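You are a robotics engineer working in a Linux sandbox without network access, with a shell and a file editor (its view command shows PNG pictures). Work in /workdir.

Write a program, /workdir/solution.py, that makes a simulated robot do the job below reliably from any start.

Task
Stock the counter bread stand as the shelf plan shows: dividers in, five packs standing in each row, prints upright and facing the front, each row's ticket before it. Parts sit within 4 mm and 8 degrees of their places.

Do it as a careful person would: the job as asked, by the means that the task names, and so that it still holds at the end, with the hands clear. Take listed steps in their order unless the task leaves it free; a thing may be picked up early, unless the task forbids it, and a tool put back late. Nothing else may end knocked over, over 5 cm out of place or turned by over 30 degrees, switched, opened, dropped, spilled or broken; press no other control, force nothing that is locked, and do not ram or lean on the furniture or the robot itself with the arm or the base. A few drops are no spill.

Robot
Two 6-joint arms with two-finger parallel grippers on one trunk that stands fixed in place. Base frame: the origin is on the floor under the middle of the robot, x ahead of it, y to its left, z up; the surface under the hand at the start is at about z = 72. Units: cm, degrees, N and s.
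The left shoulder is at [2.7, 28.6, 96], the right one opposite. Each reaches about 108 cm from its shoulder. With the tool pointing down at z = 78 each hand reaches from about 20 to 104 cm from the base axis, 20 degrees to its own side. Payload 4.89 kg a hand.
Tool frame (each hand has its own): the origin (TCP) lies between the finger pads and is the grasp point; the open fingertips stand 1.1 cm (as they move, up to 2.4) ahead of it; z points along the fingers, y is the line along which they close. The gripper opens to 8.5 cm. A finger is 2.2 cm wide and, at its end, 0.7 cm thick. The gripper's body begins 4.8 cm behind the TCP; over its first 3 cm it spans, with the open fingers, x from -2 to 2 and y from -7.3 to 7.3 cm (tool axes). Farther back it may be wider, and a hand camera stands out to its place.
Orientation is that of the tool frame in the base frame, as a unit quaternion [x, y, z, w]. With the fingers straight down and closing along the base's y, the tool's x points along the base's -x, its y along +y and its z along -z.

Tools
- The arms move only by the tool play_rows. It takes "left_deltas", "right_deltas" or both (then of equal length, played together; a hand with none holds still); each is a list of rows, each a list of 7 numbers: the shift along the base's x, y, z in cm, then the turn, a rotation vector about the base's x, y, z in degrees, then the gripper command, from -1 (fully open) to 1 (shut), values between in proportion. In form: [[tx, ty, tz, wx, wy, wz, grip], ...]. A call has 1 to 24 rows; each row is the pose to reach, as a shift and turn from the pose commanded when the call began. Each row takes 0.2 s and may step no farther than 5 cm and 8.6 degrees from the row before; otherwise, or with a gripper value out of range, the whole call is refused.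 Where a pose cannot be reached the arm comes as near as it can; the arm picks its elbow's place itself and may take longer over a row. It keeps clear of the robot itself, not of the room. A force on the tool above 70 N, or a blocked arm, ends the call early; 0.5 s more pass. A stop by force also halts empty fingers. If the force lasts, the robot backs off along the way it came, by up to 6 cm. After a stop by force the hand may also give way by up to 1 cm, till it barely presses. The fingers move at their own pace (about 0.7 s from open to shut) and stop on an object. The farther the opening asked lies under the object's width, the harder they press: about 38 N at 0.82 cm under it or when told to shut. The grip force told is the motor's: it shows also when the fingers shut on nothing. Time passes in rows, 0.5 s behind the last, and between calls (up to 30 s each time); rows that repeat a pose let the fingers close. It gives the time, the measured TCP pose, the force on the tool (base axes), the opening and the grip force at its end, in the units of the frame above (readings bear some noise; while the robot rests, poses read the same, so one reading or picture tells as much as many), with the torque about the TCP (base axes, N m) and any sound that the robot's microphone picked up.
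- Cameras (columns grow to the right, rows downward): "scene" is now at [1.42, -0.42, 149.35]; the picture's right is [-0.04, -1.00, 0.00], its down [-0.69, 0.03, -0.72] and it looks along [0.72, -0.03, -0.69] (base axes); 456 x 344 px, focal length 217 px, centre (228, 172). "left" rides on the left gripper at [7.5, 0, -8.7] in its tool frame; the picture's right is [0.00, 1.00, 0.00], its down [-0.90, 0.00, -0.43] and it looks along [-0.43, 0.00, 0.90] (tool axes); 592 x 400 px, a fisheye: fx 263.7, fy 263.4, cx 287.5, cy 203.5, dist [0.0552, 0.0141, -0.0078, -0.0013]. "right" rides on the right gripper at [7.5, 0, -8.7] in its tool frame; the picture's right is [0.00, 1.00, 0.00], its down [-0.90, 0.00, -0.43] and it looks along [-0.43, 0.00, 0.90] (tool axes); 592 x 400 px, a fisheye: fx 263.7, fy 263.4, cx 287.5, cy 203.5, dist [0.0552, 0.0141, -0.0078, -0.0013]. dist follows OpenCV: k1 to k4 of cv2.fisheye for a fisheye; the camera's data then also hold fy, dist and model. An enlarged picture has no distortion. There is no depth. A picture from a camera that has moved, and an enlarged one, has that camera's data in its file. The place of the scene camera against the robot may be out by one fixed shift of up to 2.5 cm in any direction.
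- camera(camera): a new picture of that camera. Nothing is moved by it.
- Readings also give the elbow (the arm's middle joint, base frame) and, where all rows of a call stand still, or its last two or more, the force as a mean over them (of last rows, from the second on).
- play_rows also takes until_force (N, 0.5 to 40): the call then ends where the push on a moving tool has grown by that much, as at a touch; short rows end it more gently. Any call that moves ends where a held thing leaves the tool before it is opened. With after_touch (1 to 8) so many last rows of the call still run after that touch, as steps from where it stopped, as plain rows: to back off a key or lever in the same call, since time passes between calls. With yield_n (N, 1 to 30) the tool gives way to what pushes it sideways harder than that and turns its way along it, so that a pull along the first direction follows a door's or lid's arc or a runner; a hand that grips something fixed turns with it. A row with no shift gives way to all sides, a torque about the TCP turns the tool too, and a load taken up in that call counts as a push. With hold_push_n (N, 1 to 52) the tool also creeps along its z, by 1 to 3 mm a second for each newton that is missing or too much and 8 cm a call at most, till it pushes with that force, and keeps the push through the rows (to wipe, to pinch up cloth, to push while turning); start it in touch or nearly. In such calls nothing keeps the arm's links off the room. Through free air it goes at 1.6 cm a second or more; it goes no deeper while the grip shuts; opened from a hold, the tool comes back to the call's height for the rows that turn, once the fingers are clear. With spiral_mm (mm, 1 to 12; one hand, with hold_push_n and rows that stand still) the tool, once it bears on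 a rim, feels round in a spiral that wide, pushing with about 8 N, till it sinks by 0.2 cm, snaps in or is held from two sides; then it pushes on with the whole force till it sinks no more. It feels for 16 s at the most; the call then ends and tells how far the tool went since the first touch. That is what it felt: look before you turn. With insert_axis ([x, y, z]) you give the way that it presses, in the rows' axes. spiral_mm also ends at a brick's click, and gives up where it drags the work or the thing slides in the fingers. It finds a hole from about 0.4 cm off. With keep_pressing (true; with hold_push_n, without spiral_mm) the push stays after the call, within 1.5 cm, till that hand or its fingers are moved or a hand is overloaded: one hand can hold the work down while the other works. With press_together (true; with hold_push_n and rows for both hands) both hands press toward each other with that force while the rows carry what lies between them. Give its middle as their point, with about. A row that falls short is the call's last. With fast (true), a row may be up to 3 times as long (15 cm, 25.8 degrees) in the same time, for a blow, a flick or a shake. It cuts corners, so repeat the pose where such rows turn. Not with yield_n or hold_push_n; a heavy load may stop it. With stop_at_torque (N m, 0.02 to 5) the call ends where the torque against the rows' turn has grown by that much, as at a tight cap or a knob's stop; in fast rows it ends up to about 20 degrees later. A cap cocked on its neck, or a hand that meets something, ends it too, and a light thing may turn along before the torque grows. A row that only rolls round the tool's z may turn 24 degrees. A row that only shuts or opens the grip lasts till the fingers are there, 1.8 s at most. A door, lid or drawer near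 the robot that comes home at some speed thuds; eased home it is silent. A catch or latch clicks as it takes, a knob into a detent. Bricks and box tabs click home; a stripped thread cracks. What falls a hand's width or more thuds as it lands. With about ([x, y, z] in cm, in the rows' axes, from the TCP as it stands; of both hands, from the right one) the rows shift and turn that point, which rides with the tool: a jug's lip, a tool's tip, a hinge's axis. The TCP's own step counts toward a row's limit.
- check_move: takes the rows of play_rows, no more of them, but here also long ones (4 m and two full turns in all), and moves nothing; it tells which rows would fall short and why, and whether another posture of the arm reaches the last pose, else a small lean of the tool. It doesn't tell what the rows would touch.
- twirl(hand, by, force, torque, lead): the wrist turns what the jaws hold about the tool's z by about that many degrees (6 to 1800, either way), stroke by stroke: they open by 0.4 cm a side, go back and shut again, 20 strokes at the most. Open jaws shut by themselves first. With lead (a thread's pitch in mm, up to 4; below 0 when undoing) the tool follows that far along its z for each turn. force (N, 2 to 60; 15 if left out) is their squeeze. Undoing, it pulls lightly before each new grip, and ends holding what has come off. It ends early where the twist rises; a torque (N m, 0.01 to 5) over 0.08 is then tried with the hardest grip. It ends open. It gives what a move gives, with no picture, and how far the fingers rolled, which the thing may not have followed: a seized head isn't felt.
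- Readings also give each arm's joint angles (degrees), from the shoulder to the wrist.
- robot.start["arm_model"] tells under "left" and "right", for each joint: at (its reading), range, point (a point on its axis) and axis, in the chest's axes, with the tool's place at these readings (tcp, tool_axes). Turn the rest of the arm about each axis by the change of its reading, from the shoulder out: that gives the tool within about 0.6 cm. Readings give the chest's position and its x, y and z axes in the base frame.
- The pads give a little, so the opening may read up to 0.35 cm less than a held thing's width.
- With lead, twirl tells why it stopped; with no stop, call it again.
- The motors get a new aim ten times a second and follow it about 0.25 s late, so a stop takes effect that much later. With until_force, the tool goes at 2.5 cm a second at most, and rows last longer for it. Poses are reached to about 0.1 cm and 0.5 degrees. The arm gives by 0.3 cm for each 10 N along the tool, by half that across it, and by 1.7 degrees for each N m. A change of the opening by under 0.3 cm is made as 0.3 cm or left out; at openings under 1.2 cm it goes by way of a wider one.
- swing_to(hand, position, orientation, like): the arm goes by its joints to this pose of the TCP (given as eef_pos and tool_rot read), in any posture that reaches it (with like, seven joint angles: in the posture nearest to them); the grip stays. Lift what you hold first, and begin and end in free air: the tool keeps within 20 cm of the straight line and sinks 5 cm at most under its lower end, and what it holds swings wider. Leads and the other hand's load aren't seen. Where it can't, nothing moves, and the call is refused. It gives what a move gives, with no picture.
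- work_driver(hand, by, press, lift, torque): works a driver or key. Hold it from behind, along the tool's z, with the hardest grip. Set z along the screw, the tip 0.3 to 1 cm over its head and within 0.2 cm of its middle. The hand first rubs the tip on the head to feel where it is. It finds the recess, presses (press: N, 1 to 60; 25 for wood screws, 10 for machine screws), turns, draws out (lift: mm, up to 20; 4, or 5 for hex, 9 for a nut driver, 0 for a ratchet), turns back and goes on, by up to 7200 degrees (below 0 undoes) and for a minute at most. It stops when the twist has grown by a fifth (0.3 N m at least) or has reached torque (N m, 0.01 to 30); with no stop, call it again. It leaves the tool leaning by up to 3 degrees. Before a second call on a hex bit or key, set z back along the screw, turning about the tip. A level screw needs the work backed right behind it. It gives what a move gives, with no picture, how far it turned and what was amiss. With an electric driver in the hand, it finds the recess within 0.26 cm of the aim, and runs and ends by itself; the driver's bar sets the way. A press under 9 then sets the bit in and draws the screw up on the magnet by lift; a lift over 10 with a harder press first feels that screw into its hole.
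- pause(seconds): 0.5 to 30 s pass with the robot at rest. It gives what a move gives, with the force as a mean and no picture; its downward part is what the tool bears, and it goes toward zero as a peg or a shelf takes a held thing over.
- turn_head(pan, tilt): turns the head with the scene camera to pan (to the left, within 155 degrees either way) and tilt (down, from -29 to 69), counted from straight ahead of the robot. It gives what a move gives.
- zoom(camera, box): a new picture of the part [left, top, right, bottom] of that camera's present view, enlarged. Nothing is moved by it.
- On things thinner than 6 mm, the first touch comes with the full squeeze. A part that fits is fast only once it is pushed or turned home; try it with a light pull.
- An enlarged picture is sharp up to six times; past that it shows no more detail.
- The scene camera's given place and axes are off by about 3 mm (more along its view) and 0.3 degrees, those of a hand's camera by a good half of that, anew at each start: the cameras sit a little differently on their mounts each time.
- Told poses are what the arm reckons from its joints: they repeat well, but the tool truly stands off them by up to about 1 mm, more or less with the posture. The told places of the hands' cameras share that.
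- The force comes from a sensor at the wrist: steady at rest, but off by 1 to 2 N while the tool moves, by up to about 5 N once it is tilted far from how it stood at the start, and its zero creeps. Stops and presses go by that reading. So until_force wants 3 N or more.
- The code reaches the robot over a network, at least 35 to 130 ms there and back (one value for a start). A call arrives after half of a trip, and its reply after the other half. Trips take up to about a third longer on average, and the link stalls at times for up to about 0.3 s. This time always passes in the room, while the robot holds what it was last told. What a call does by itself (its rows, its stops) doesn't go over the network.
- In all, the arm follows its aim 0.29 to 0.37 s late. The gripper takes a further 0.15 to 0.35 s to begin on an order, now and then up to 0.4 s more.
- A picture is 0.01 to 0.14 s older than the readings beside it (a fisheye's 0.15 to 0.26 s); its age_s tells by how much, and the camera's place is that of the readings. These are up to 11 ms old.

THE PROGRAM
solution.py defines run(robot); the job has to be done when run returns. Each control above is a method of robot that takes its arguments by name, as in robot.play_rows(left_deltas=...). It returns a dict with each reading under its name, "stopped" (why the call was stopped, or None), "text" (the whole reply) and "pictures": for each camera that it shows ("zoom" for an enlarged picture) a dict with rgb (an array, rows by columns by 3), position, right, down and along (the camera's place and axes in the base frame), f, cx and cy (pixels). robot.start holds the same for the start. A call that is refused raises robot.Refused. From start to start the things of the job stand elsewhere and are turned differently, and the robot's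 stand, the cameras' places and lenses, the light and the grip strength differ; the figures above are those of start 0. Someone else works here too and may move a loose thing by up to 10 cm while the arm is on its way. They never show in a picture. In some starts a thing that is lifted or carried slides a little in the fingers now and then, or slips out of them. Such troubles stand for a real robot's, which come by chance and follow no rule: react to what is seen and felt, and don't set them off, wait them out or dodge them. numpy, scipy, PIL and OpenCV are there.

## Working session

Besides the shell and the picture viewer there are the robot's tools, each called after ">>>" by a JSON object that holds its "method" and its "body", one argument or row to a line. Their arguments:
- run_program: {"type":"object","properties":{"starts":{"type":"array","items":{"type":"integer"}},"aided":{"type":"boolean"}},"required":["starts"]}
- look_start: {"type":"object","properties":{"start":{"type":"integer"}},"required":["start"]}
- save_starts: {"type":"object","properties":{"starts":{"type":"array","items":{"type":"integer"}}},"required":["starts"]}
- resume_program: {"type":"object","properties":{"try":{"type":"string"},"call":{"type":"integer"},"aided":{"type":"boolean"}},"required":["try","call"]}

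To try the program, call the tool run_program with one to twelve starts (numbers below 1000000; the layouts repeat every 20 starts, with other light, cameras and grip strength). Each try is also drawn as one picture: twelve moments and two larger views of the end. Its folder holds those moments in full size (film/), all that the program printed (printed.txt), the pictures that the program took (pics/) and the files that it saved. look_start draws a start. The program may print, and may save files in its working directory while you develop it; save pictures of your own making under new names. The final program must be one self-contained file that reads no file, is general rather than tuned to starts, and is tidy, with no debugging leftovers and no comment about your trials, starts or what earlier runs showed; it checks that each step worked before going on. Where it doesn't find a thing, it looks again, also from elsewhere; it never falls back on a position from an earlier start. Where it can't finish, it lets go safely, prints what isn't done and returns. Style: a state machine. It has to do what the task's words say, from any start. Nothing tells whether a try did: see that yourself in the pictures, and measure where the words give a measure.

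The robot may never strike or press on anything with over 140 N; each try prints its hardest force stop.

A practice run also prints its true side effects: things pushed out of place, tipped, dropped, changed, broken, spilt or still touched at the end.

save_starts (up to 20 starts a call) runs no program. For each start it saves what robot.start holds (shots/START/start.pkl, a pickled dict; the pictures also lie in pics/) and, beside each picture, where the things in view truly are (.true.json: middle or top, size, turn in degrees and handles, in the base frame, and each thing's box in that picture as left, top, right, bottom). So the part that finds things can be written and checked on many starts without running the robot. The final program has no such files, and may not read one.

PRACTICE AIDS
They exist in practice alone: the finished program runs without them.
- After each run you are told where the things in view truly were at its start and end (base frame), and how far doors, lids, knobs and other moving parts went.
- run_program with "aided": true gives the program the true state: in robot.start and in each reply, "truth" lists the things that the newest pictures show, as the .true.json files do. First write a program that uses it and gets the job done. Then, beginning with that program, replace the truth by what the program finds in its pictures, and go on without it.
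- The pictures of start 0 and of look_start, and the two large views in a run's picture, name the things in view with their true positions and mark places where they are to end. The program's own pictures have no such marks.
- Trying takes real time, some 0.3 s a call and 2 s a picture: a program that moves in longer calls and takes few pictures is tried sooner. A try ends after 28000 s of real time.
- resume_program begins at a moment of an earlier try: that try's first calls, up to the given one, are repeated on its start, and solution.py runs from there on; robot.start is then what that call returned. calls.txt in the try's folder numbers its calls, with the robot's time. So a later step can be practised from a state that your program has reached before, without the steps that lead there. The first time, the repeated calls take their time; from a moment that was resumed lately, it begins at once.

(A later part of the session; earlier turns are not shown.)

```bash
cd /workdir/dev && cat src/c_vision.py
```

```text
# ---------------------------------------------------------------- finding shapes in pictures

class View:
    """An undistorted picture, its camera's pose, and the boxes (pose, low, high) that hide things in it."""

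    def __init__(self, picture, white, correction, screens=()):
        self.pose = frame(picture["right"], picture["along"], picture["position"]) @ correction
        self.focal, self.centre = picture["f"], np.array([picture["cx"], picture["cy"]]) - 0.5
        self.colour = cv2.GaussianBlur((picture["rgb"] / white).astype(np.float32), (0, 0), 0.8)
        self.size = np.array(self.colour.shape[1::-1])
        self.screens = list(screens)
        self.tints, self.masks = {}, {}

    @property
    def eye(self):
        return self.pose[:3, 3]

    def project(self, points):
        local = (np.asarray(points) - self.eye) @ self.pose[:3, :3]
        return self.focal * local[..., :2] / np.maximum(local[..., 2:], 1.0) + self.centre

    def onto(self, pixels, height):
        """Where the rays through the pixels meet a level plane."""
        rays = (np.asarray(pixels) - self.centre) / self.focal @ self.pose[:3, :2].T + self.pose[:3, 2]
        return self.eye + rays * (height - self.eye[2]) / np.minimum(rays[..., 2:], -1e-3)

    def shows(self, points, screens=()):
        pixels = self.project(points)
        shown = np.all((pixels > 3) & (pixels < self.size - 4), axis=1) & ((points - self.eye) @ self.pose[:3, 2] > 1)
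        for pose, low, high in [*self.screens, *screens]:
            eye = apply(inverse(pose), self.eye)
            shares = (np.array([low, high]) - eye)[:, None] / (apply(inverse(pose), points) - eye + 1e-9)
            entry, leave = shares.min(0).max(1), shares.max(0).min(1)
            shown &= (entry > np.minimum(leave, 1)) | (leave < 0)
        return shown

    def tint(self, paint):
        if paint not in self.tints:
            self.tints[paint] = tint(paint, self.colour)
        return self.tints[paint]

    def mask(self, paint):
        if paint not in self.masks:
            self.masks[paint] = np.clip(5 * self.tint(paint) - 2.5, 0, 1)
        return self.masks[paint]

    def painted(self, paint, points):
        """The share of the points that look painted."""
        return float(sample(self.mask(paint), self.project(points)[None]).mean())

    def draw(self, shape, pose):
        """The shape as a small black and white picture, and the pixel at its top left."""
        pixels = np.clip(self.project(apply(pose, shape.starts)), -self.size, 2 * self.size)
        corner = np.clip(pixels.min(0), 0, self.size).astype(int) - 6
        canvas = np.zeros((np.clip(pixels.max(0), 0, self.size).astype(int) + 7 - corner)[::-1], np.uint8)
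        for index in np.flatnonzero(shape.facing(apply(inverse(pose), self.eye))):
            cv2.fillConvexPoly(canvas, (16 * (pixels[shape.owners == index] - corner)).astype(np.int32), 1, shift=4)
        return canvas, corner

    def cover(self, shape, pose):
        """The shape as a black and white picture of the view's size."""
        drawn, corner = self.draw(shape, pose)
        return cv2.warpAffine(drawn, np.column_stack([np.eye(2), corner]), self.size.tolist())

    def spots(self, paint, height, cell):
        """Places on the counter, one to a cell of that size, where the paint shows at that height."""
        points = self.onto(np.argwhere(self.mask(paint)[::2, ::2] > 0.5)[:, ::-1] * 2, height)
        points = points[on_counter(points)]
        points = points[self.shows(points)]
        _, cells, counts = np.unique(np.round(points[:, :2] / cell), axis=0, return_inverse=True, return_counts=True)
        return [points[cells.ravel() == index].mean(0) for index in np.argsort(-counts) if counts[index] >= 5]


def on_counter(points):
    return (np.abs(points[..., 0] - 80) < 42) & (np.abs(points[..., 1]) < 80)


def sample(image, pixels):
    return cv2.remap(image, pixels.astype(np.float32), None, cv2.INTER_LINEAR, borderMode=cv2.BORDER_REPLICATE)


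class Outline:
    """Points on a shape's visible outline, each paired with the nearest edge of its paint in a view."""

    def __init__(self, shape, pose, view, reach, screens=()):
        starts, ends = shape.contour(apply(inverse(pose), view.eye))
        runs = view.project(apply(pose, ends)) - view.project(apply(pose, starts))
        counts = np.clip(np.round(np.linalg.norm(runs, axis=1) / 4), shape.points, 60).astype(int)
        edge = np.repeat(np.arange(len(counts)), counts)
        shares = (np.arange(len(edge)) - (np.cumsum(counts) - counts)[edge] + 0.5) / counts[edge]
        points = starts[edge] + shares[:, None] * (ends - starts)[edge]
        normals = unit(runs[edge, ::-1] * [-1, 1])
        pixels = view.project(apply(pose, points))
        canvas, corner = view.draw(shape, pose)
        beside = np.clip(np.round(pixels + 2.2 * normals - corner), 0, np.array(canvas.shape[::-1]) - 1).astype(int)
        kept = view.shows(apply(pose, points), screens) & (canvas[beside[:, 1], beside[:, 0]] == 0)
        self.view, self.count = view, int(kept.sum())
        points, pixels, normals = points[kept], pixels[kept], normals[kept]
        offsets = self.edge_offsets(shape.paint, pixels, normals, reach) if self.count else np.zeros(0)
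        found = np.isfinite(offsets)
        self.points, self.normals = points[found], normals[found]
        self.edges = pixels[found] + offsets[found, None] * self.normals

    def edge_offsets(self, paint, pixels, normals, reach):
        """How far out the paint ends at each pixel, or NaN."""
        steps = np.arange(-reach - 2, reach + 3)
        lines = pixels[:, None] + steps[:, None] * normals[:, None]
        colour, painted = sample(self.view.colour, lines), sample(self.view.tint(paint), lines)
        contrast = np.linalg.norm(colour[:, 2:] - colour[:, :-2], axis=2)
        drop = painted[:, :-4] - painted[:, 4:]
        before, peak, after = contrast[:, :-2], contrast[:, 1:-1], contrast[:, 2:]
        merit = np.where((drop > 0.3) & (peak >= before) & (peak > after) & (peak > 0.03),
                         drop * np.sqrt(peak) / (1 + (steps[2:-2] / reach) ** 2), 0)
        best = np.arange(len(merit)), merit.argmax(1)
        between = 0.5 * (before - after)[best] / np.minimum((before - 2 * peak + after)[best], -1e-6)
        return np.where(merit[best] > 0, steps[2:-2][best[1]] + between, np.nan)

    def misses(self, pose):
        return np.sum((self.view.project(apply(pose, self.points)) - self.edges) * self.normals, axis=1)


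Fit = collections.namedtuple("Fit", "pose share")


def fit(shapes, views, guess, spread, screens=(), reaches=(12, 8, 5, 3), hinge=0.0):
    """Lays a shape's outline on the edges in the views, and tells what share of it was found.

    spread says how far the guess may be off along and about its levelled axes, which lie at the hinge's height."""
    pivot = levelled(guess @ shift(z=hinge))
    rest, spread, offset = inverse(pivot) @ guess, np.maximum(spread, 1e-3), np.zeros(6)

    def misses(vector):
        return np.concatenate([outline.misses(pivot @ twist(vector) @ rest) for outline in outlines])

    for reach in reaches:
        outlines = [Outline(shape, pivot @ twist(offset) @ rest, view, reach, screens)
                    for shape in shapes for view in views]
        for _ in range(3):
            miss = misses(offset)
            slopes = np.column_stack([(misses(offset + 0.01 * axis) - miss) / 0.01 for axis in np.eye(6)])
            weighted = slopes.T / ((reach / 3) ** 2 + miss ** 2) / 4
            offset -= np.linalg.solve(weighted @ slopes + np.diag(spread ** -2), weighted @ miss + offset / spread ** 2)
    found = np.sum(1 / (1 + (1.5 * misses(offset) / reaches[-1]) ** 4))
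    return Fit(pivot @ twist(offset) @ rest, found / (sum(outline.count for outline in outlines) + 3))


def slide(shape, view, guess, radius):
    """Shifts a guess sideways, by up to the radius, to where the shape best covers its paint."""
    drawn, corner = view.draw(shape, guess)
    if drawn.sum() < 12:
        return Fit(guess, 0.0)
    rim = cv2.dilate(drawn, np.ones((9, 9), np.uint8)) - drawn
    stencil = (drawn / drawn.sum() - 0.7 * rim / max(rim.sum(), 1)).astype(np.float32)
    middle = apply(guess, shape.middles.mean(0))
    reach = int(radius * view.focal / np.linalg.norm(middle - view.eye)) + 1
    area = cv2.warpAffine(view.mask(shape.paint), np.column_stack([np.eye(2), reach - corner]),
                          (drawn.shape[1] + 2 * reach, drawn.shape[0] + 2 * reach), flags=cv2.INTER_NEAREST)
    _, cover, _, where = cv2.minMaxLoc(cv2.matchTemplate(area, stencil, cv2.TM_CCORR))
    moved = view.onto(view.project(middle) + where - reach, middle[2])
    return Fit(shift(*(moved - middle)) @ guess, cover)


def best_first(fits):
    return sorted(fits, key=lambda found: -found.share)


def search(shapes, view, guesses, radius, spread, tries=12, plausible=lambda pose: True):
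    """Fits the shapes from the most promising guesses; the best fit comes first."""
    chosen = []
    for pose, cover in best_first(slide(shapes[0], view, guess, radius) for guess in guesses):
        if cover < 0.25 or len(chosen) == tries:
            break
        if plausible(pose) and not any(near(pose, other, 1.0, 5) for other in chosen):
            chosen.append(pose)
    fits = (fit(shapes, [view], pose, spread) for pose in chosen)
    return best_first(found for found in fits if plausible(found.pose))


def headed_all_ways(spots, posture, step):
    """Guesses that put the origin of a posture at each spot."""
    return [shift(*spot) @ turn(z=angle) @ posture for spot in spots for angle in range(0, 360, step)]


# ---------------------------------------------------------------- finding a part in any posture

def evidence(view, skin, known):
    """For each shape of a skin, the log odds that a pixel shows its paint and not just anything in the view.

    Pixels that are hidden, or that a known part (skin, pose) accounts for, tell nothing."""
    tones = np.log(view.colour + 0.05) @ np.array([[1, 0, 0], [-1, 1, 1], [0, -1, 0]], np.float32)
    cell = np.array([0.03, 0.03, 0.1])
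    cells = tuple(np.clip(tones / cell + 40, 0, 79).astype(int).transpose(2, 0, 1))
    counts = np.zeros((80, 80, 80))
    np.add.at(counts, cells, 1)
    usual = ndimage.gaussian_filter(counts, 1)[cells] / counts.sum() / cell.prod()
    grid = np.stack(np.meshgrid(*(np.arange(2, size, 4) for size in view.size)), axis=-1)
    shown = view.shows(view.onto(grid, TABLE_Z + 3).reshape(-1, 3)).reshape(grid.shape[:2])
    shown = cv2.resize(shown.astype(np.float32), view.size.tolist())
    odds = []
    for shape in skin:
        tone, spread = np.array(TONES[shape.paint], np.float32)
        likely = sum(share * np.exp(-0.5 * np.sum(((tones - tone * (faded, faded, 1)) / spread) ** 2, axis=2))
                     for faded, share in ((1, 0.65), (0.7, 0.25), (0.45, 0.1))) / (2.5 * spread).prod()
        taken = [view.cover(other, pose) for others, pose in known for other in others if other.paint == shape.paint]
        most = np.where(cv2.dilate(sum(taken, np.zeros(shown.shape)), np.ones((15, 15))) > 0, 0, 3.5)
        odds.append(shown * np.minimum(np.log(0.2 + 0.8 * likely / usual), most).astype(np.float32))
    return odds


def likeness(skin, views, odds, poses):
    """The evidence for each pose, added up over the visible area of the skin. Film shows only where it is edge-on."""
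    total = np.zeros(len(poses))
    for view, maps in zip(views, odds):
        local = (inverse(view.pose)[:3] @ poses).astype(np.float32)
        sight = -np.einsum("nij,ni->nj", local[..., :3], unit(local[..., 3]))
        for shape, image in zip(skin, maps):
            points = local[..., :3] @ shape.middles.T.astype(np.float32) + local[..., 3:]
            pixels = view.focal * (points[:, :2] / points[:, 2:]).transpose(0, 2, 1) + view.centre
            seen = sight @ shape.areas.T
            if shape.paint == "film":
                seen = 0.35 * np.linalg.norm(shape.areas, axis=1) - np.abs(seen)
            total += np.sum(sample(image, pixels) * np.maximum(seen, 0), axis=1)
    return total / len(views)


def locate(skin, views, guesses, known=()):
    """The pose that the views speak for most, bred from the guesses; it is none of the known ones."""
    def rated(poses):
        places = poses[:, :3, 3]
        free = np.all([np.linalg.norm(places - pose[:3, 3], axis=1) > 3 for _, pose in known], axis=0)
        lowest = places[:, 2] + np.min(poses[:, 2, :3] @ surface.T, axis=1)
        return np.where(free, likeness(skin, views, odds, poses) - 20 * np.maximum(TABLE_Z - 0.2 - lowest, 0), -100)

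    chance, poses = np.random.default_rng(0), np.array(guesses)
    surface = np.concatenate([shape.middles for shape in skin])
    sharp = [evidence(view, skin, known) for view in views]
    for blur, stride, kept, brood in ((7, 1.0, 500, 12), (4, 0.6, 150, 16), (2.5, 0.3, 30, 30), (2, 0.1, 6, 100)):
        odds = [[cv2.GaussianBlur(image, (0, 0), blur) for image in maps] for maps in sharp]
        poses = poses[np.argsort(-rated(poses))]
        _, firsts = np.unique(np.round(poses[:, :3, [1, 3]] / (stride, 3 * stride)), axis=0, return_index=True)
        poses = poses[np.sort(firsts)[:kept]]
        for _ in range(7):
            changes = [np.eye(4), turn(x=180), turn(y=180), turn(z=180),
                       *map(twist, chance.normal(0, stride, (brood - 4, 6)) * [0.6, 0.6, 0.6, 10, 18, 10])]
            offspring = poses[:, None] @ np.array(changes)
            scores = rated(offspring.reshape(-1, 4, 4)).reshape(len(poses), -1)
            poses = offspring[np.arange(len(poses)), scores.argmax(1)]
    return Fit(poses[scores.max(1).argmax()], scores.max())


def woodwork(views, spot):
    """Points in the low cartons and racks round a spot."""
    tops = filled(shift(*spot[:2], TABLE_Z + 2.2), (-13, -13, -0.1), (13, 13, 0.1))
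    votes = 0
    for view in views:
        wooden = cv2.morphologyEx(view.tint("wood"), cv2.MORPH_CLOSE, np.ones((9, 9), np.uint8))
        votes += np.where(sample(wooden, view.project(tops)[None])[0] > 0.3, 1, -1) * view.shows(tops)
    return np.concatenate([tops[votes > 0] - depth * UP for depth in (0, 0.5, 1, 1.5, 2)])


def strewn(spot, radius, count=30000):
    """Poses in all postures round a spot."""
    chance, poses = np.random.default_rng(0), np.tile(np.eye(4), (count, 1, 1))
    poses[:, :3, :3] = Rotation.from_quat(chance.normal(size=(count, 4))).as_matrix()
    poses[:, :2, 3] = spot[:2] + chance.normal(0, radius / 2, (count, 2))
    poses[:, 2, 3] = spot[2] + chance.uniform(-3, 6, count)
    return poses
```

```bash
cd /workdir/dev && cat src/d_hand.py src/e_parts.py
```

```text
# ---------------------------------------------------------------- arms and hands

FULL_OPENING = 8.5
SOFT_SQUEEZE = 5.3
FINGERS_DOWN = frame([-1, 0, 0], [0, 0, -1])
CAMERA_ON_TOOL = frame([0, 1, 0], [-0.43, 0, 0.903], [7.5, 0, -8.7])
TRAVEL_Z = TABLE_Z + 18.0


def tip_reach(opening):
    """How far the fingertips stand ahead of the TCP."""
    return float(np.interp(opening, [0, 2, 3.5, 5, 6.5, 8.5], [2.38, 2.36, 2.25, 2.03, 1.72, 1.1]))


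def gripper_boxes(tool, opening):
    """Boxes (pose, low, high) round the fingers, their links and the palm."""
    tip, half = tip_reach(opening), opening / 2
    finger = [((-1.2, half - 0.1, tip - 4.0), (1.2, half + 1.4, tip + 0.1)),
              ((-1.6, half + 0.1, tip - 6.0), (1.6, half + 3.3, tip - 3.9)),
              ((-2.0, min(half, 0.6 + half / 2), -8.5), (2.0, 6.8, tip - 5.3))]
    return ([(tool @ turn(z=angle), low, high) for angle in (0, 180) for low, high in finger]
            + [(tool, (-3.2, -4.0, -14.0), (3.2, 4.0, -6.0))])


def hand_boxes(tool, opening):
    """The gripper's boxes, and one round its camera."""
    return [*gripper_boxes(tool, opening), (tool, (3.2, -2.4, -12.2), (10.4, 2.4, -7.8))]


def gripper_corners(opening):
    """Outer points of the knuckles, the camera, the box opposite it and the wrist, in the tool's axes."""
    spans = [((-1.5, 1.5), opening / 2 + 3.2, (tip_reach(opening) - 4.35,)), ((-2.0, 2.0), 6.75, (-7.3,)),
             ((6.4, 9.9), 1.9, (-8.3, -11.6)), ((-5.4,), 1.7, (-8.4, -12.2)), ((-4.0, 4.0), 4.0, (-14, -20, -28))]
    return np.array([(x, y, z) for xs, half, zs in spans for x in xs for y in (-half, half) for z in zs])


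def filled(pose, low, high):
    """Points all through a box, some half a centimetre apart."""
    steps = [np.linspace(start + 0.1, end - 0.1, int(2 * (end - start)) + 1) for start, end in zip(low, high)]
    return apply(pose, np.stack(np.meshgrid(*steps), axis=-1).reshape(-1, 3))


def count_inside(points, boxes):
    count = 0
    for pose, low, high in boxes:
        local = (points - pose[:3, 3]) @ pose[:3, :3]
        count += np.all((local > low) & (local < high), axis=-1).sum()
    return count


class Arm:
    """Closed-form kinematics of one arm in its elbow-up posture; the left mirrors the right."""

    def __init__(self, model, chest):
        points, axes = np.array(model["point"]), np.array(model["axis"])
        self.mirror = np.array([1.0, np.sign(axes[0][2]), 1.0])
        self.base = points[0] + chest
        self.upper = np.linalg.norm(np.cross(points[3] - points[1], axes[1]))
        self.fore = np.linalg.norm(np.cross(points[4] - points[3], axes[1]))
        self.offset = abs((points[5] - points[0]) @ axes[1])
        self.wrist = abs((points[6] - points[5]) @ axes[5])
        self.tool = abs((model["tcp"] - points[5]) @ axes[6])

    def solve(self, tool):
        """Angles that fix the tool's orientation (pan, pitch, swing, roll), and the reach to spare."""
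        x_axis, z_axis = tool[:3, 0] * self.mirror, tool[:3, 2] * self.mirror
        wrist = (tool[:3, 3] - self.base) * self.mirror - self.tool * z_axis
        radius = np.sqrt(max(wrist[0] ** 2 + wrist[1] ** 2 - self.offset ** 2, 1.0))
        pan = np.arctan2(wrist[1], wrist[0]) - np.arctan2(self.offset, radius)
        back = turn(z=-np.degrees(pan))[:3, :3]
        x_axis, z_axis = back @ x_axis, back @ z_axis
        pitch = np.arctan2(-z_axis[0], -z_axis[2])
        link = np.array([np.cos(pitch), 0, -np.sin(pitch)])
        roll = np.arctan2(z_axis @ np.cross(x_axis, link), -link @ x_axis)
        stretch = np.hypot(radius - self.wrist * link[0], wrist[2] - self.wrist * link[2])
        angles = np.degrees([pan, pitch, np.arccos(np.clip(z_axis[1], -1, 1)), roll])
        return angles, min(self.upper + self.fore - stretch, stretch - 22.0)

    def spare(self, tool):
        """How much farther than this the arm could reach; below 0 if it can't take the pose."""
        (pan, _, swing, roll), left_over = self.solve(tool)
        return left_over if abs(roll) < 170 and 20 < swing < 160 and abs(pan) < 75 else -1.0

    def orientation(self, angles):
        pan, pitch, swing, roll = angles
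        axes = (turn(z=pan) @ turn(y=pitch) @ turn(x=-swing) @ turn(y=roll))[:3, :3]
        return frame(-axes[:, 0] * self.mirror, axes[:, 1] * self.mirror)


class Link:
    """The robot, with its newest readings kept at hand."""

    def __init__(self, robot):
        self.robot = robot
        self.readings = dict(robot.start)

    def call(self, control, **arguments):
        reply = getattr(self.robot, control)(**arguments)
        self.readings.update(reply)
        return reply


class Hand:
    """One arm with its gripper. Moves return why they were stopped, or None."""

    def __init__(self, link, side):
        self.link, self.side = link, side
        self.arm = Arm(link.readings["arm_model"][side], np.array(link.readings["chest position"]))
        self.asked, self.trims = self.opening, collections.defaultdict(float)
        self.rest = shift(38, 1.24 * self.arm.base[1], TABLE_Z + 32) @ FINGERS_DOWN
        self.tall_things = []

    def reading(self, name):
        return self.link.readings[f"{self.side}_{name}"]

    @property
    def pose(self):
        pose = shift(*self.reading("eef_pos"))
        pose[:3, :3] = Rotation.from_quat(self.reading("tool_rot")).as_matrix()
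        return pose

    @property
    def opening(self):
        return self.reading("opening")

    @property
    def squeeze(self):
        return self.reading("grasp_force")

    @property
    def force(self):
        return np.array(self.reading("wrist_force"))

    def play(self, poses, opening=None, **options):
        """Plays one row for each pose, in as few calls as it takes."""
        if opening is not None:
            self.asked = opening
        grip = float(np.clip(1 - 2 * self.asked / FULL_OPENING, -1, 1))
        origin = self.pose
        for first in range(0, len(poses), 24):
            batch = poses[first:first + 24]
            rows = [[*(pose[:3, 3] - origin[:3, 3]).tolist(), *untwist(pose @ inverse(origin))[3:].tolist(), grip]
                    for pose in batch]
            reply = self.link.call("play_rows", **{f"{self.side}_deltas": rows}, **options)
            stopped = reply["stopped"] or next((name for name in reply if "out of reach" in name), None)
            if stopped:
                return stopped
            origin = batch[-1]
        return None

    def line(self, start, end, step):
        """Poses on a straight line, with the wrist turning the way that its joints allow."""
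        first, last = self.arm.solve(start)[0], self.arm.solve(end)[0]
        distance, angle = apart(start, end)
        count = int(max(1, np.ceil(distance / step), np.ceil(angle / 8)))
        while True:
            poses = [shift(*(start[:3, 3] + share * (end[:3, 3] - start[:3, 3])))
                     @ self.arm.orientation(first + share * (last - first))
                     for share in np.linspace(0, 1, count + 1)]
            if all(apart(a, b)[1] < 8.3 for a, b in zip(poses, poses[1:])):
                return poses[1:]
            count += 1 + count // 8

    def follow(self, legs, opening=None, **options):
        """Goes through the legs, each a goal pose and the length of a row on the way there."""
        poses, start = [], self.pose
        for end, step in legs:
            poses += self.line(start, end, step)
            start = end
        return self.play(poses + poses[-1:] * 2, opening, **options)

    def go(self, goal, step=3.0, opening=None, **options):
        return self.follow([(goal, step)], opening, **options)

    def feel(self, goal, step):
        """Goes gently toward the goal till it gets no farther, as one stop may be noise. Gives the way that is left."""
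        left = np.inf
        while self.go(goal, step, until_force=3):
            before, left = left, apart(self.pose, goal)[0]
            if left > before - 0.06:
                return left
        return 0.0

    def passes(self, tool):
        """Whether the hand, with a part in it, keeps off the tall things."""
        load = [(x, y, 6.5) for x in (-6, 6) for y in (-3, 3)]
        return not count_inside(apply(tool, [*gripper_corners(FULL_OPENING), *load]), self.tall_things)

    def travel(self, goal, opening=None):
        """Goes up, across and down, over the low things and round the tall ones."""
        ends = [shift(z=max(TRAVEL_Z - pose[2, 3], 0)) @ pose for pose in (self.pose, goal)]
        way = ends
        for back in (8, 16):
            if not all(self.passes(pose) for a, b in zip(way, way[1:]) for pose in self.line(a, b, 2.0)[1:-2]):
                way = [ends[0], *(shift(x=-back) @ end for end in ends if end[0, 3] > 80), ends[1]]
        stopped = self.follow([(way[0], 2.5), *((pose, 4.5) for pose in way[1:]), (goal, 2.5)], opening)
        if not stopped and not near(self.pose, goal, 0.5, 1.5):
            stopped = self.go(goal)
        return stopped

    def grip(self, opening):
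        return self.play([self.pose], opening)

    def close(self, grip):
        """Shuts on a hard part. A soft one is pinched, and the squeeze that this gives trims the next pinch."""
        trim = self.trims[grip.width]
        for _ in range(6 if grip.soft else 0):
            stopped = self.grip(grip.ask + trim)
            if not stopped and self.opening < grip.width + 0.15 and self.squeeze < 12:
                trim += (self.squeeze - SOFT_SQUEEZE) / 45
                if abs(self.squeeze - SOFT_SQUEEZE) < 1.6:
                    self.trims[grip.width] = max(trim, -0.2)
                    return
            self.grip(grip.width + 0.4)
        self.grip(grip.ask + trim)

    def holds(self, grip):
        return max(self.asked, 0.15) < self.opening < grip.width + 0.5 and self.squeeze > 0.7

    def park(self):
        if apart(self.pose, self.rest)[0] > 2:
            return self.travel(self.rest)
        return None

    def viewpoint(self, target, distance, glance, yaw):
        """A pose from which the camera sees the target that far off the vertical, or as near to it as it can."""
        outward = unit((target - self.arm.base) * [1, 1, 0])
        for slant in range(max(glance - 38, 0), 61, 5):
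            tool = twist([0, 0, 0, *(slant * np.cross(outward, UP))]) @ turn(z=yaw) @ FINGERS_DOWN
            sight = apply(tool @ CAMERA_ON_TOOL @ turn(x=25 - min(glance, 38)), [0, 0, distance])
            tool = shift(*(target - sight)) @ tool
            if self.arm.spare(tool) > 1 and tool[2, 3] > TABLE_Z + 14 and self.passes(tool):
                return tool
        return None


# ---------------------------------------------------------------- the kinds of part

@dataclasses.dataclass(frozen=True, eq=False)
class Grip:
    """The tool's pose in the part's axes, the part's width there, and the openings before and in the hold."""

    pose: np.ndarray
    width: float
    ajar: float
    ask: float
    cost: float = 0.0
    soft: bool = False


def grip_pose(tip, width, yaw, tilt):
    """The tool coming from above with its fingertips at a point of the part, tilted in the plane of its pads."""
    return shift(*tip) @ turn(z=yaw) @ FINGERS_DOWN @ turn(y=tilt) @ shift(z=-tip_reach(width))


FINGERTIPS = [Grip(grip_pose((0, 0, 0), 0, yaw, tilt), 0.0, 0.0, 0.0) for yaw in (-90, 90) for tilt in (0, -25, 25)]


def distinct(fits, least, distance):
    """The poses of the fits that are good enough, without those that repeat a better one."""
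    poses = []
    for pose, share in best_first(fits):
        if share >= least and all(apart(pose, other)[0] > distance for other in poses):
            poses.append(pose)
    return poses


class Part:
    """What the kinds of part have in common. Each kind gives:

    half: half its size; shapes: its outlines as it stands; skin: its paints on all sides;
    grips: the ways to hold it for setting it down; edge_grips: the ways to take it up when it has fallen over;
    play_in_hand, play_in_seat: how far its pose may be off there;
    entry: its offset from the seat where it is still free; way_down: the offsets from there on, with their pace;
    push: the force that ends that way; probes: sideways shifts to try in turn if it catches;
    let_go: by how much the fingers open from it; glance: how far off the vertical it is best seen."""

    skin, edge_grips, least_evidence = [], [], np.inf
    symmetries = [np.eye(4)]
    glance, least_share = 13, 0.3

    def fit_in_hand(self, view, guess):
        return fit(self.shapes, [view], guess, self.play_in_hand, reaches=(24, 12, 6, 4), hinge=0.8)

    def box(self, pose, margin=0.0):
        return pose, -self.half - margin, self.half + margin

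    def body(self, pose):
        return filled(*self.box(pose))

    def right_way_up(self, pose, views):
        """The pose, or else one that looks nearly the same and fits the views better."""
        return pose

    def as_gripped(self, pose):
        """The pose that the part takes when the fingers close on it; what looks nearly upright or flat is so."""
        angles = roll_and_lean(pose)
        square = 90 * np.round(angles / 90)
        roll, lean = np.where(np.abs(angles - square) < (4, 10), square, angles)
        return levelled(pose) @ turn(x=roll) @ turn(y=lean)

    def as_set_down(self, seat):
        return seat

    def is_in(self, seat, pose):
        return any(near(seat @ symmetry, pose, 0.55, 8) for symmetry in self.symmetries)


def nose_down(angle, back, up):
    """A divider tipped forward about its lower back corner, and shifted."""
    return shift(10.85 + back, 0, up - 2.5) @ turn(y=-angle) @ shift(-10.85, 0, 2.5)


class Divider(Part):
    name = "divider"
    half = np.array([10.85, 0.15, 2.5])
    shapes = [Shape("white edge", strip([(-10.8, 2.5), (10.8, 2.5)], -0.16, 0.16))]
    grips = [Grip(grip_pose((0, 0, abs(tilt) / 75 - 0.7), 0.3, yaw, tilt), 0.3, 2.5, 0.0)
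             for yaw in (0, 180) for tilt in (0, -15, -30, -45)]
    play_in_hand, play_in_seat = [0, 0.05, 0, 0, 0, 0.4], [0.2, 0.3, 0.1, 0, 0.5, 1]
    entry, push, let_go = nose_down(-5.8, -1, 9), 10, 1.2
    symmetries = [np.eye(4), turn(z=180)]
    perch = nose_down(-5.8, -1, 0)
    way_down = [(nose_down(9.8, 0, 5.0), 0.15), (nose_down(0, 0, 1.3), 0.2), (shift(z=-0.3), 0.15)]
    probes = [(0, 0), (-0.5, 0), (-0.5, 0.2), (-0.5, -0.2)]

    def clues(self, view):
        """Wood that is far from all print comes first."""
        prints = [spot for paint in (*COLOURS, "yellow") for spot in view.spots(paint, TABLE_Z + 4, 4)]
        return sorted(view.spots("wood", TABLE_Z + 2, 10),
                      key=lambda spot: -min([12, *(np.linalg.norm(spot - other) for other in prints)]))[:3]

    def sightings(self, view, expected=None):
        """Top edges that stand over a wooden rack."""
        gleam = (view.mask("white edge") > 0.5).astype(np.uint8)
        lines = cv2.HoughLinesP(gleam, 1, np.pi / 360, 50, minLineLength=60, maxLineGap=6)
        fits = []
        for line in [] if lines is None else lines.reshape(-1, 2, 2):
            ends = view.onto(line, TABLE_Z + 5.8)
            if not (on_counter(ends).all() and view.shows(ends).any()):
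                continue
            guess = frame((ends[1] - ends[0]) * np.sign(ends[1, 0] - ends[0, 0] + 1e-6), UP, ends.mean(0) - 2.5 * UP)
            along = np.arange(-16, 16, 0.25)
            beside = apply(guess, [[(x, y, -1.3) for x in along] for y in (-1.0, -0.6, 0.6, 1.0)])
            wooden = along[sample(view.mask("wood"), view.project(beside)).max(0) > 0.5]
            if len(wooden) > 24 and np.ptp(wooden) < 13:
                guess = guess @ shift(x=wooden.min() + 5)
                if not any(near(guess, found.pose, 0.6, 1) for found in fits):
                    fits.append(fit(self.shapes, [view], guess, [0.5, 1, 0, 0, 0, 4], reaches=(8, 5, 3)))
        poses = distinct([found for found in fits if self.overhangs(view, found.pose)], 0.4, 2.5)
        return sorted(poses, key=lambda pose: abs(pose[1, 3]) if expected is None else apart(pose, expected)[0])

    def overhangs(self, view, pose):
        """Whether the top edge also stands out from the bare counter, as no gap between two things does."""
        lines = apply(pose, [[(x, y, 2.5) for x in np.arange(-10.5, 10.6, 0.25)] for y in (-0.6, 0, 0.6)])
        bare = sample(view.colour, view.project(lines)).min(axis=(0, 2)) > 0.5
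        gleaming = sample(view.mask("white edge"), view.project(lines))[1] > 0.5
        return np.sum(bare & gleaming & view.shows(lines[1])) > 10


def askew(yaw, lean, up):
    """A pack turned and leant about its bottom, and lifted. Turned, it is shorter than its row is wide."""
    return shift(0, -yaw / 130, up - 3.3) @ turn(z=yaw) @ turn(y=lean) @ shift(z=3.3)


CARTON_PITCH = 5.17


class Pack(Part):
    half = np.array([1.75, 5.85, 3.3])
    grips = [Grip(grip_pose((0, 0, abs(tilt) / 70 - 0.2), 3.5, yaw, tilt), 3.48, 5.3, 3.31, cost, soft=True)
             for yaw, cost in ((-90, 0), (90, 1.5)) for tilt in (0, -9, 9, -17, 17, -24, 24, -31, 31)]
    edge_grips = [Grip(turn(y=side) @ grip_pose((0, y, -1.2), 6.9, yaw, tilt), 6.9, 8.2, 6.65, soft=True)
                  for side in (-90, 90) for y in (-1.3, 1.3) for yaw in (-90, 90) for tilt in (0, -20, 20)]
    least_share, least_evidence = 0.5, 18
    play_in_hand, play_in_seat = [0.03, 0.06, 0.5, 0.8, 12, 0.5], [1.0, 0.4, 0.05, 1, 10, 5]
    entry, push, let_go = askew(-20, -4, 7.2), 4, 0.55
    way_down = [(askew(-20, -4, 6.9), 0.4), (askew(-20, -7, 2.9), 0.45), (askew(0, -7, 1.2), 0.25),
                (askew(0, -7, 0.5), 0.35), (askew(0, -7, -0.2), 0.15)]
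    probes = [(0, 0), (-0.2, 0), (-0.3, -0.3), (-0.3, 0.3)]

    def __init__(self, colour):
        self.name, self.colour = f"{colour} pack", colour
        self.shapes = [Shape(colour, BAND), Shape((colour, "crust"), BAND, BUN)]
        self.skin = [Shape(colour, BAND), Shape(f"{colour} seam", SEAMS), Shape("label", LABEL),
                     Shape(f"{colour} bun", uncovered(BUN, BAND + LABEL, 0.85)),
                     Shape("film", uncovered(FILM, BAND + LABEL, 0.7))]

    def clues(self, view):
        spots = view.spots(self.colour, TABLE_Z + 5.5, 8)
        return [np.mean([other for other in spots if np.linalg.norm(other - spot) < 16], axis=0) for spot in spots]

    def sightings(self, view, expected=None):
        """Standing packs; those with none in front of them come first."""
        def has_bun(pose):
            return view.painted("crust", apply(pose, [(-0.3, y, 1.2) for y in np.linspace(-2.5, 0.3, 8)])) > 0.5

        def found_from(guesses, radius, lean, yaw):
            return search(self.shapes, view, guesses, radius, [2, 2, 0.1, 0.5, lean, yaw], 20, has_bun)

        poses = [] if expected is None else distinct(found_from([expected], 1.5, 8, 5), 0.5, 3.0)
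        if not poses:
            spots = view.spots(self.colour, TABLE_Z + 5.7, 4)
            guesses = headed_all_ways(spots, shift(0.8, -2.3, -2) @ turn(y=12), 20)
            poses = distinct(found_from(guesses, 2.5, 5, 15), 0.42, 3.0)
        column = [levelled(pose) @ shift(x=CARTON_PITCH * place) @ turn(y=lean)
                  for pose in poses[:1] for place in range(-4, 2) for lean in (15, 0, 30, -15)]
        poses = distinct(found_from(poses + column, 1.5, 8, 4), 0.5, 3.0)
        return sorted(poses, key=lambda pose: sum((inverse(pose) @ other)[0, 3] < -1 for other in poses))

    def body(self, pose):
        points = super().body(np.eye(4))
        return apply(pose, points[np.sum(np.abs(points / self.half) ** 3, axis=1) < 1])

    def as_gripped(self, pose):
        """The fingers rock a leaning pack upright; one that has tipped far over they right only in part."""
        roll, lean = roll_and_lean(pose)
        if abs(lean) > 62:
            return super().as_gripped(pose)
        rolled = levelled(pose) @ turn(x=roll if abs(roll) > 4 else 0)
        if -12 < lean < 36:
            return rolled @ shift(x=np.interp(lean, (-12, 16, 36), (0.48, -0.63, -0.1)))
        return rolled @ turn(y=np.clip(0.75 * lean, -33, 33))

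    def as_set_down(self, seat):
        """Upright on the place of its bottom, which leaves room for a finger behind it."""
        return levelled(seat) @ shift(x=-3.4 * np.sin(np.radians(roll_and_lean(seat)[1])))

    def is_in(self, seat, pose):
        """Whether it stands on its place, however it leans."""
        foot = untwist(inverse(self.as_set_down(seat)) @ self.as_set_down(pose))
        return bool(np.all(np.abs([*foot[:3], *roll_and_lean(pose), foot[5]]) < (1.1, 0.9, 0.6, 8, 38, 9)))


class Ticket(Part):
    half = np.array([0.2, 2.8, 2.2])
    grips = ([Grip(grip_pose((0, 0, 0.3), 0.4, yaw, tilt), 0.4, 1.8, 0.0)
              for yaw in (-90, 90) for tilt in (0, -15, 15, -30, 30, 45)]
             + [Grip(grip_pose((0, 0, 1.0), 0, 0, tilt) @ shift(z=1.8), 5.6, 6.6, 5.3, 4)
                for tilt in (-15, -25, -35, -45)])
    edge_grips = ([Grip(turn(y=side * slant) @ grip_pose((0, 0, -0.7), 5.6, yaw, 0), 5.6, 6.8, 5.3)
                   for side in (-1, 1) for slant in (75, 90, 120) for yaw in (0, 180)]
                  + [Grip(turn(x=side * slant) @ grip_pose((0, 0, 1.65), 0.4, yaw, 0), 0.4, 1.8, 0.0)
                     for side in (-1, 1) for slant in (90, 135) for yaw in (-90, 90)])
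    least_evidence = 7
    play_in_hand, play_in_seat = [0.05, 0.25, 1, 1, 1, 1], [0.3, 0.3, 0.3, 2, 6, 2]
    entry, push, let_go = shift(z=2.8), 6, 0.9
    way_down = [(shift(z=2.0), 0.2), (shift(z=-0.4), 0.15)]
    probes = [(0, 0), (0, 0.2), (0, -0.2), (0.17, 0), (-0.17, 0)]
    glance = 38

    def __init__(self, colour):
        self.name, self.colour = f"{colour} ticket", colour
        self.shapes = [Shape((colour, "yellow"), cuboid((-0.2, -2.8, -1.1), self.half)),
                       Shape("yellow", plate(-2.58, 2.58, -1.1, 1.0, -0.2))]
        across = np.linspace(-2.8, 2.8, 9)
        edges = [cuboid((-0.2, y, z), (0.2, y + 1.4, z + 0.01)) for y in across[:-1:2] for z in (-2.2, 2.2)]
        self.skin = [Shape(colour, *edges, tiles(across, np.linspace(-2.2, 2.2, 7), 0.2),
                           tiles(across, (1.05, 1.6, 2.2), -0.2), tiles(across, (-2.2, -1.6, -1.05), -0.2)),
                     Shape("yellow", tiles(0.92 * across, np.linspace(-1.05, 1.05, 4), -0.2))]

    def fit_in_hand(self, view, guess):
        """In the hand no holder hides its foot."""
        whole = Shape((self.colour, "yellow"), cuboid(-self.half, self.half))
        return fit([whole], [view], guess, self.play_in_hand, reaches=(24, 12, 6, 4), hinge=1.2)

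    def right_way_up(self, pose, views):
        """Its top is where the pale lettering is."""
        view = min(views, key=lambda view: unit(apply(inverse(pose), view.eye))[0])
        lettering = [[(-0.2, y, z) for y in np.linspace(-1.2, 1.2, 13)] for z in (1.4, 1.6, 1.8)]

        def paleness(way):
            colour = sample(view.colour, view.project(apply(way, lettering)))
            return np.median(colour.min(2) / (colour.max(2) + 0.01))

        return max((pose, pose @ turn(x=180)), key=paleness)

    def clues(self, view):
        return [pose[:3, 3] for pose in self.sightings(view)] + view.spots("yellow", TABLE_Z + 3, 10)

    def sightings(self, view, expected=None):
        """The ticket with its price in view, or from any side if it is where it was expected."""
        def along(pose, x, z):
            return apply(pose, [(x, y, z) for y in np.linspace(-2.3, 2.3, 12)])

        guesses = [] if expected is None else [expected @ turn(z=yaw) for yaw in (0, -12, 12)]
        fits = search(self.shapes, view, guesses, 1.5, [0.5, 0.5, 0.05, 0, 1.5, 4])
        if not distinct(fits, 0.5, 0):
            guesses = headed_all_ways(view.spots("yellow", TABLE_Z + 3, 4), np.eye(4), 15)
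            guesses = [guess for guess in guesses if apply(inverse(guess), view.eye)[0] < -2]
            fits = [found for found in search(self.shapes, view, guesses, 2.5, [2, 2, 0.05, 0, 1, 10], tries=24)
                    if view.painted("yellow", along(found.pose, -0.2, 0.3)) > 0.3]
        fits = [found for found in fits if view.painted(self.colour, along(found.pose, -0.1, 2.1)) > 0.2]
        return distinct(fits, 0.5, 4.0)[:1]
```

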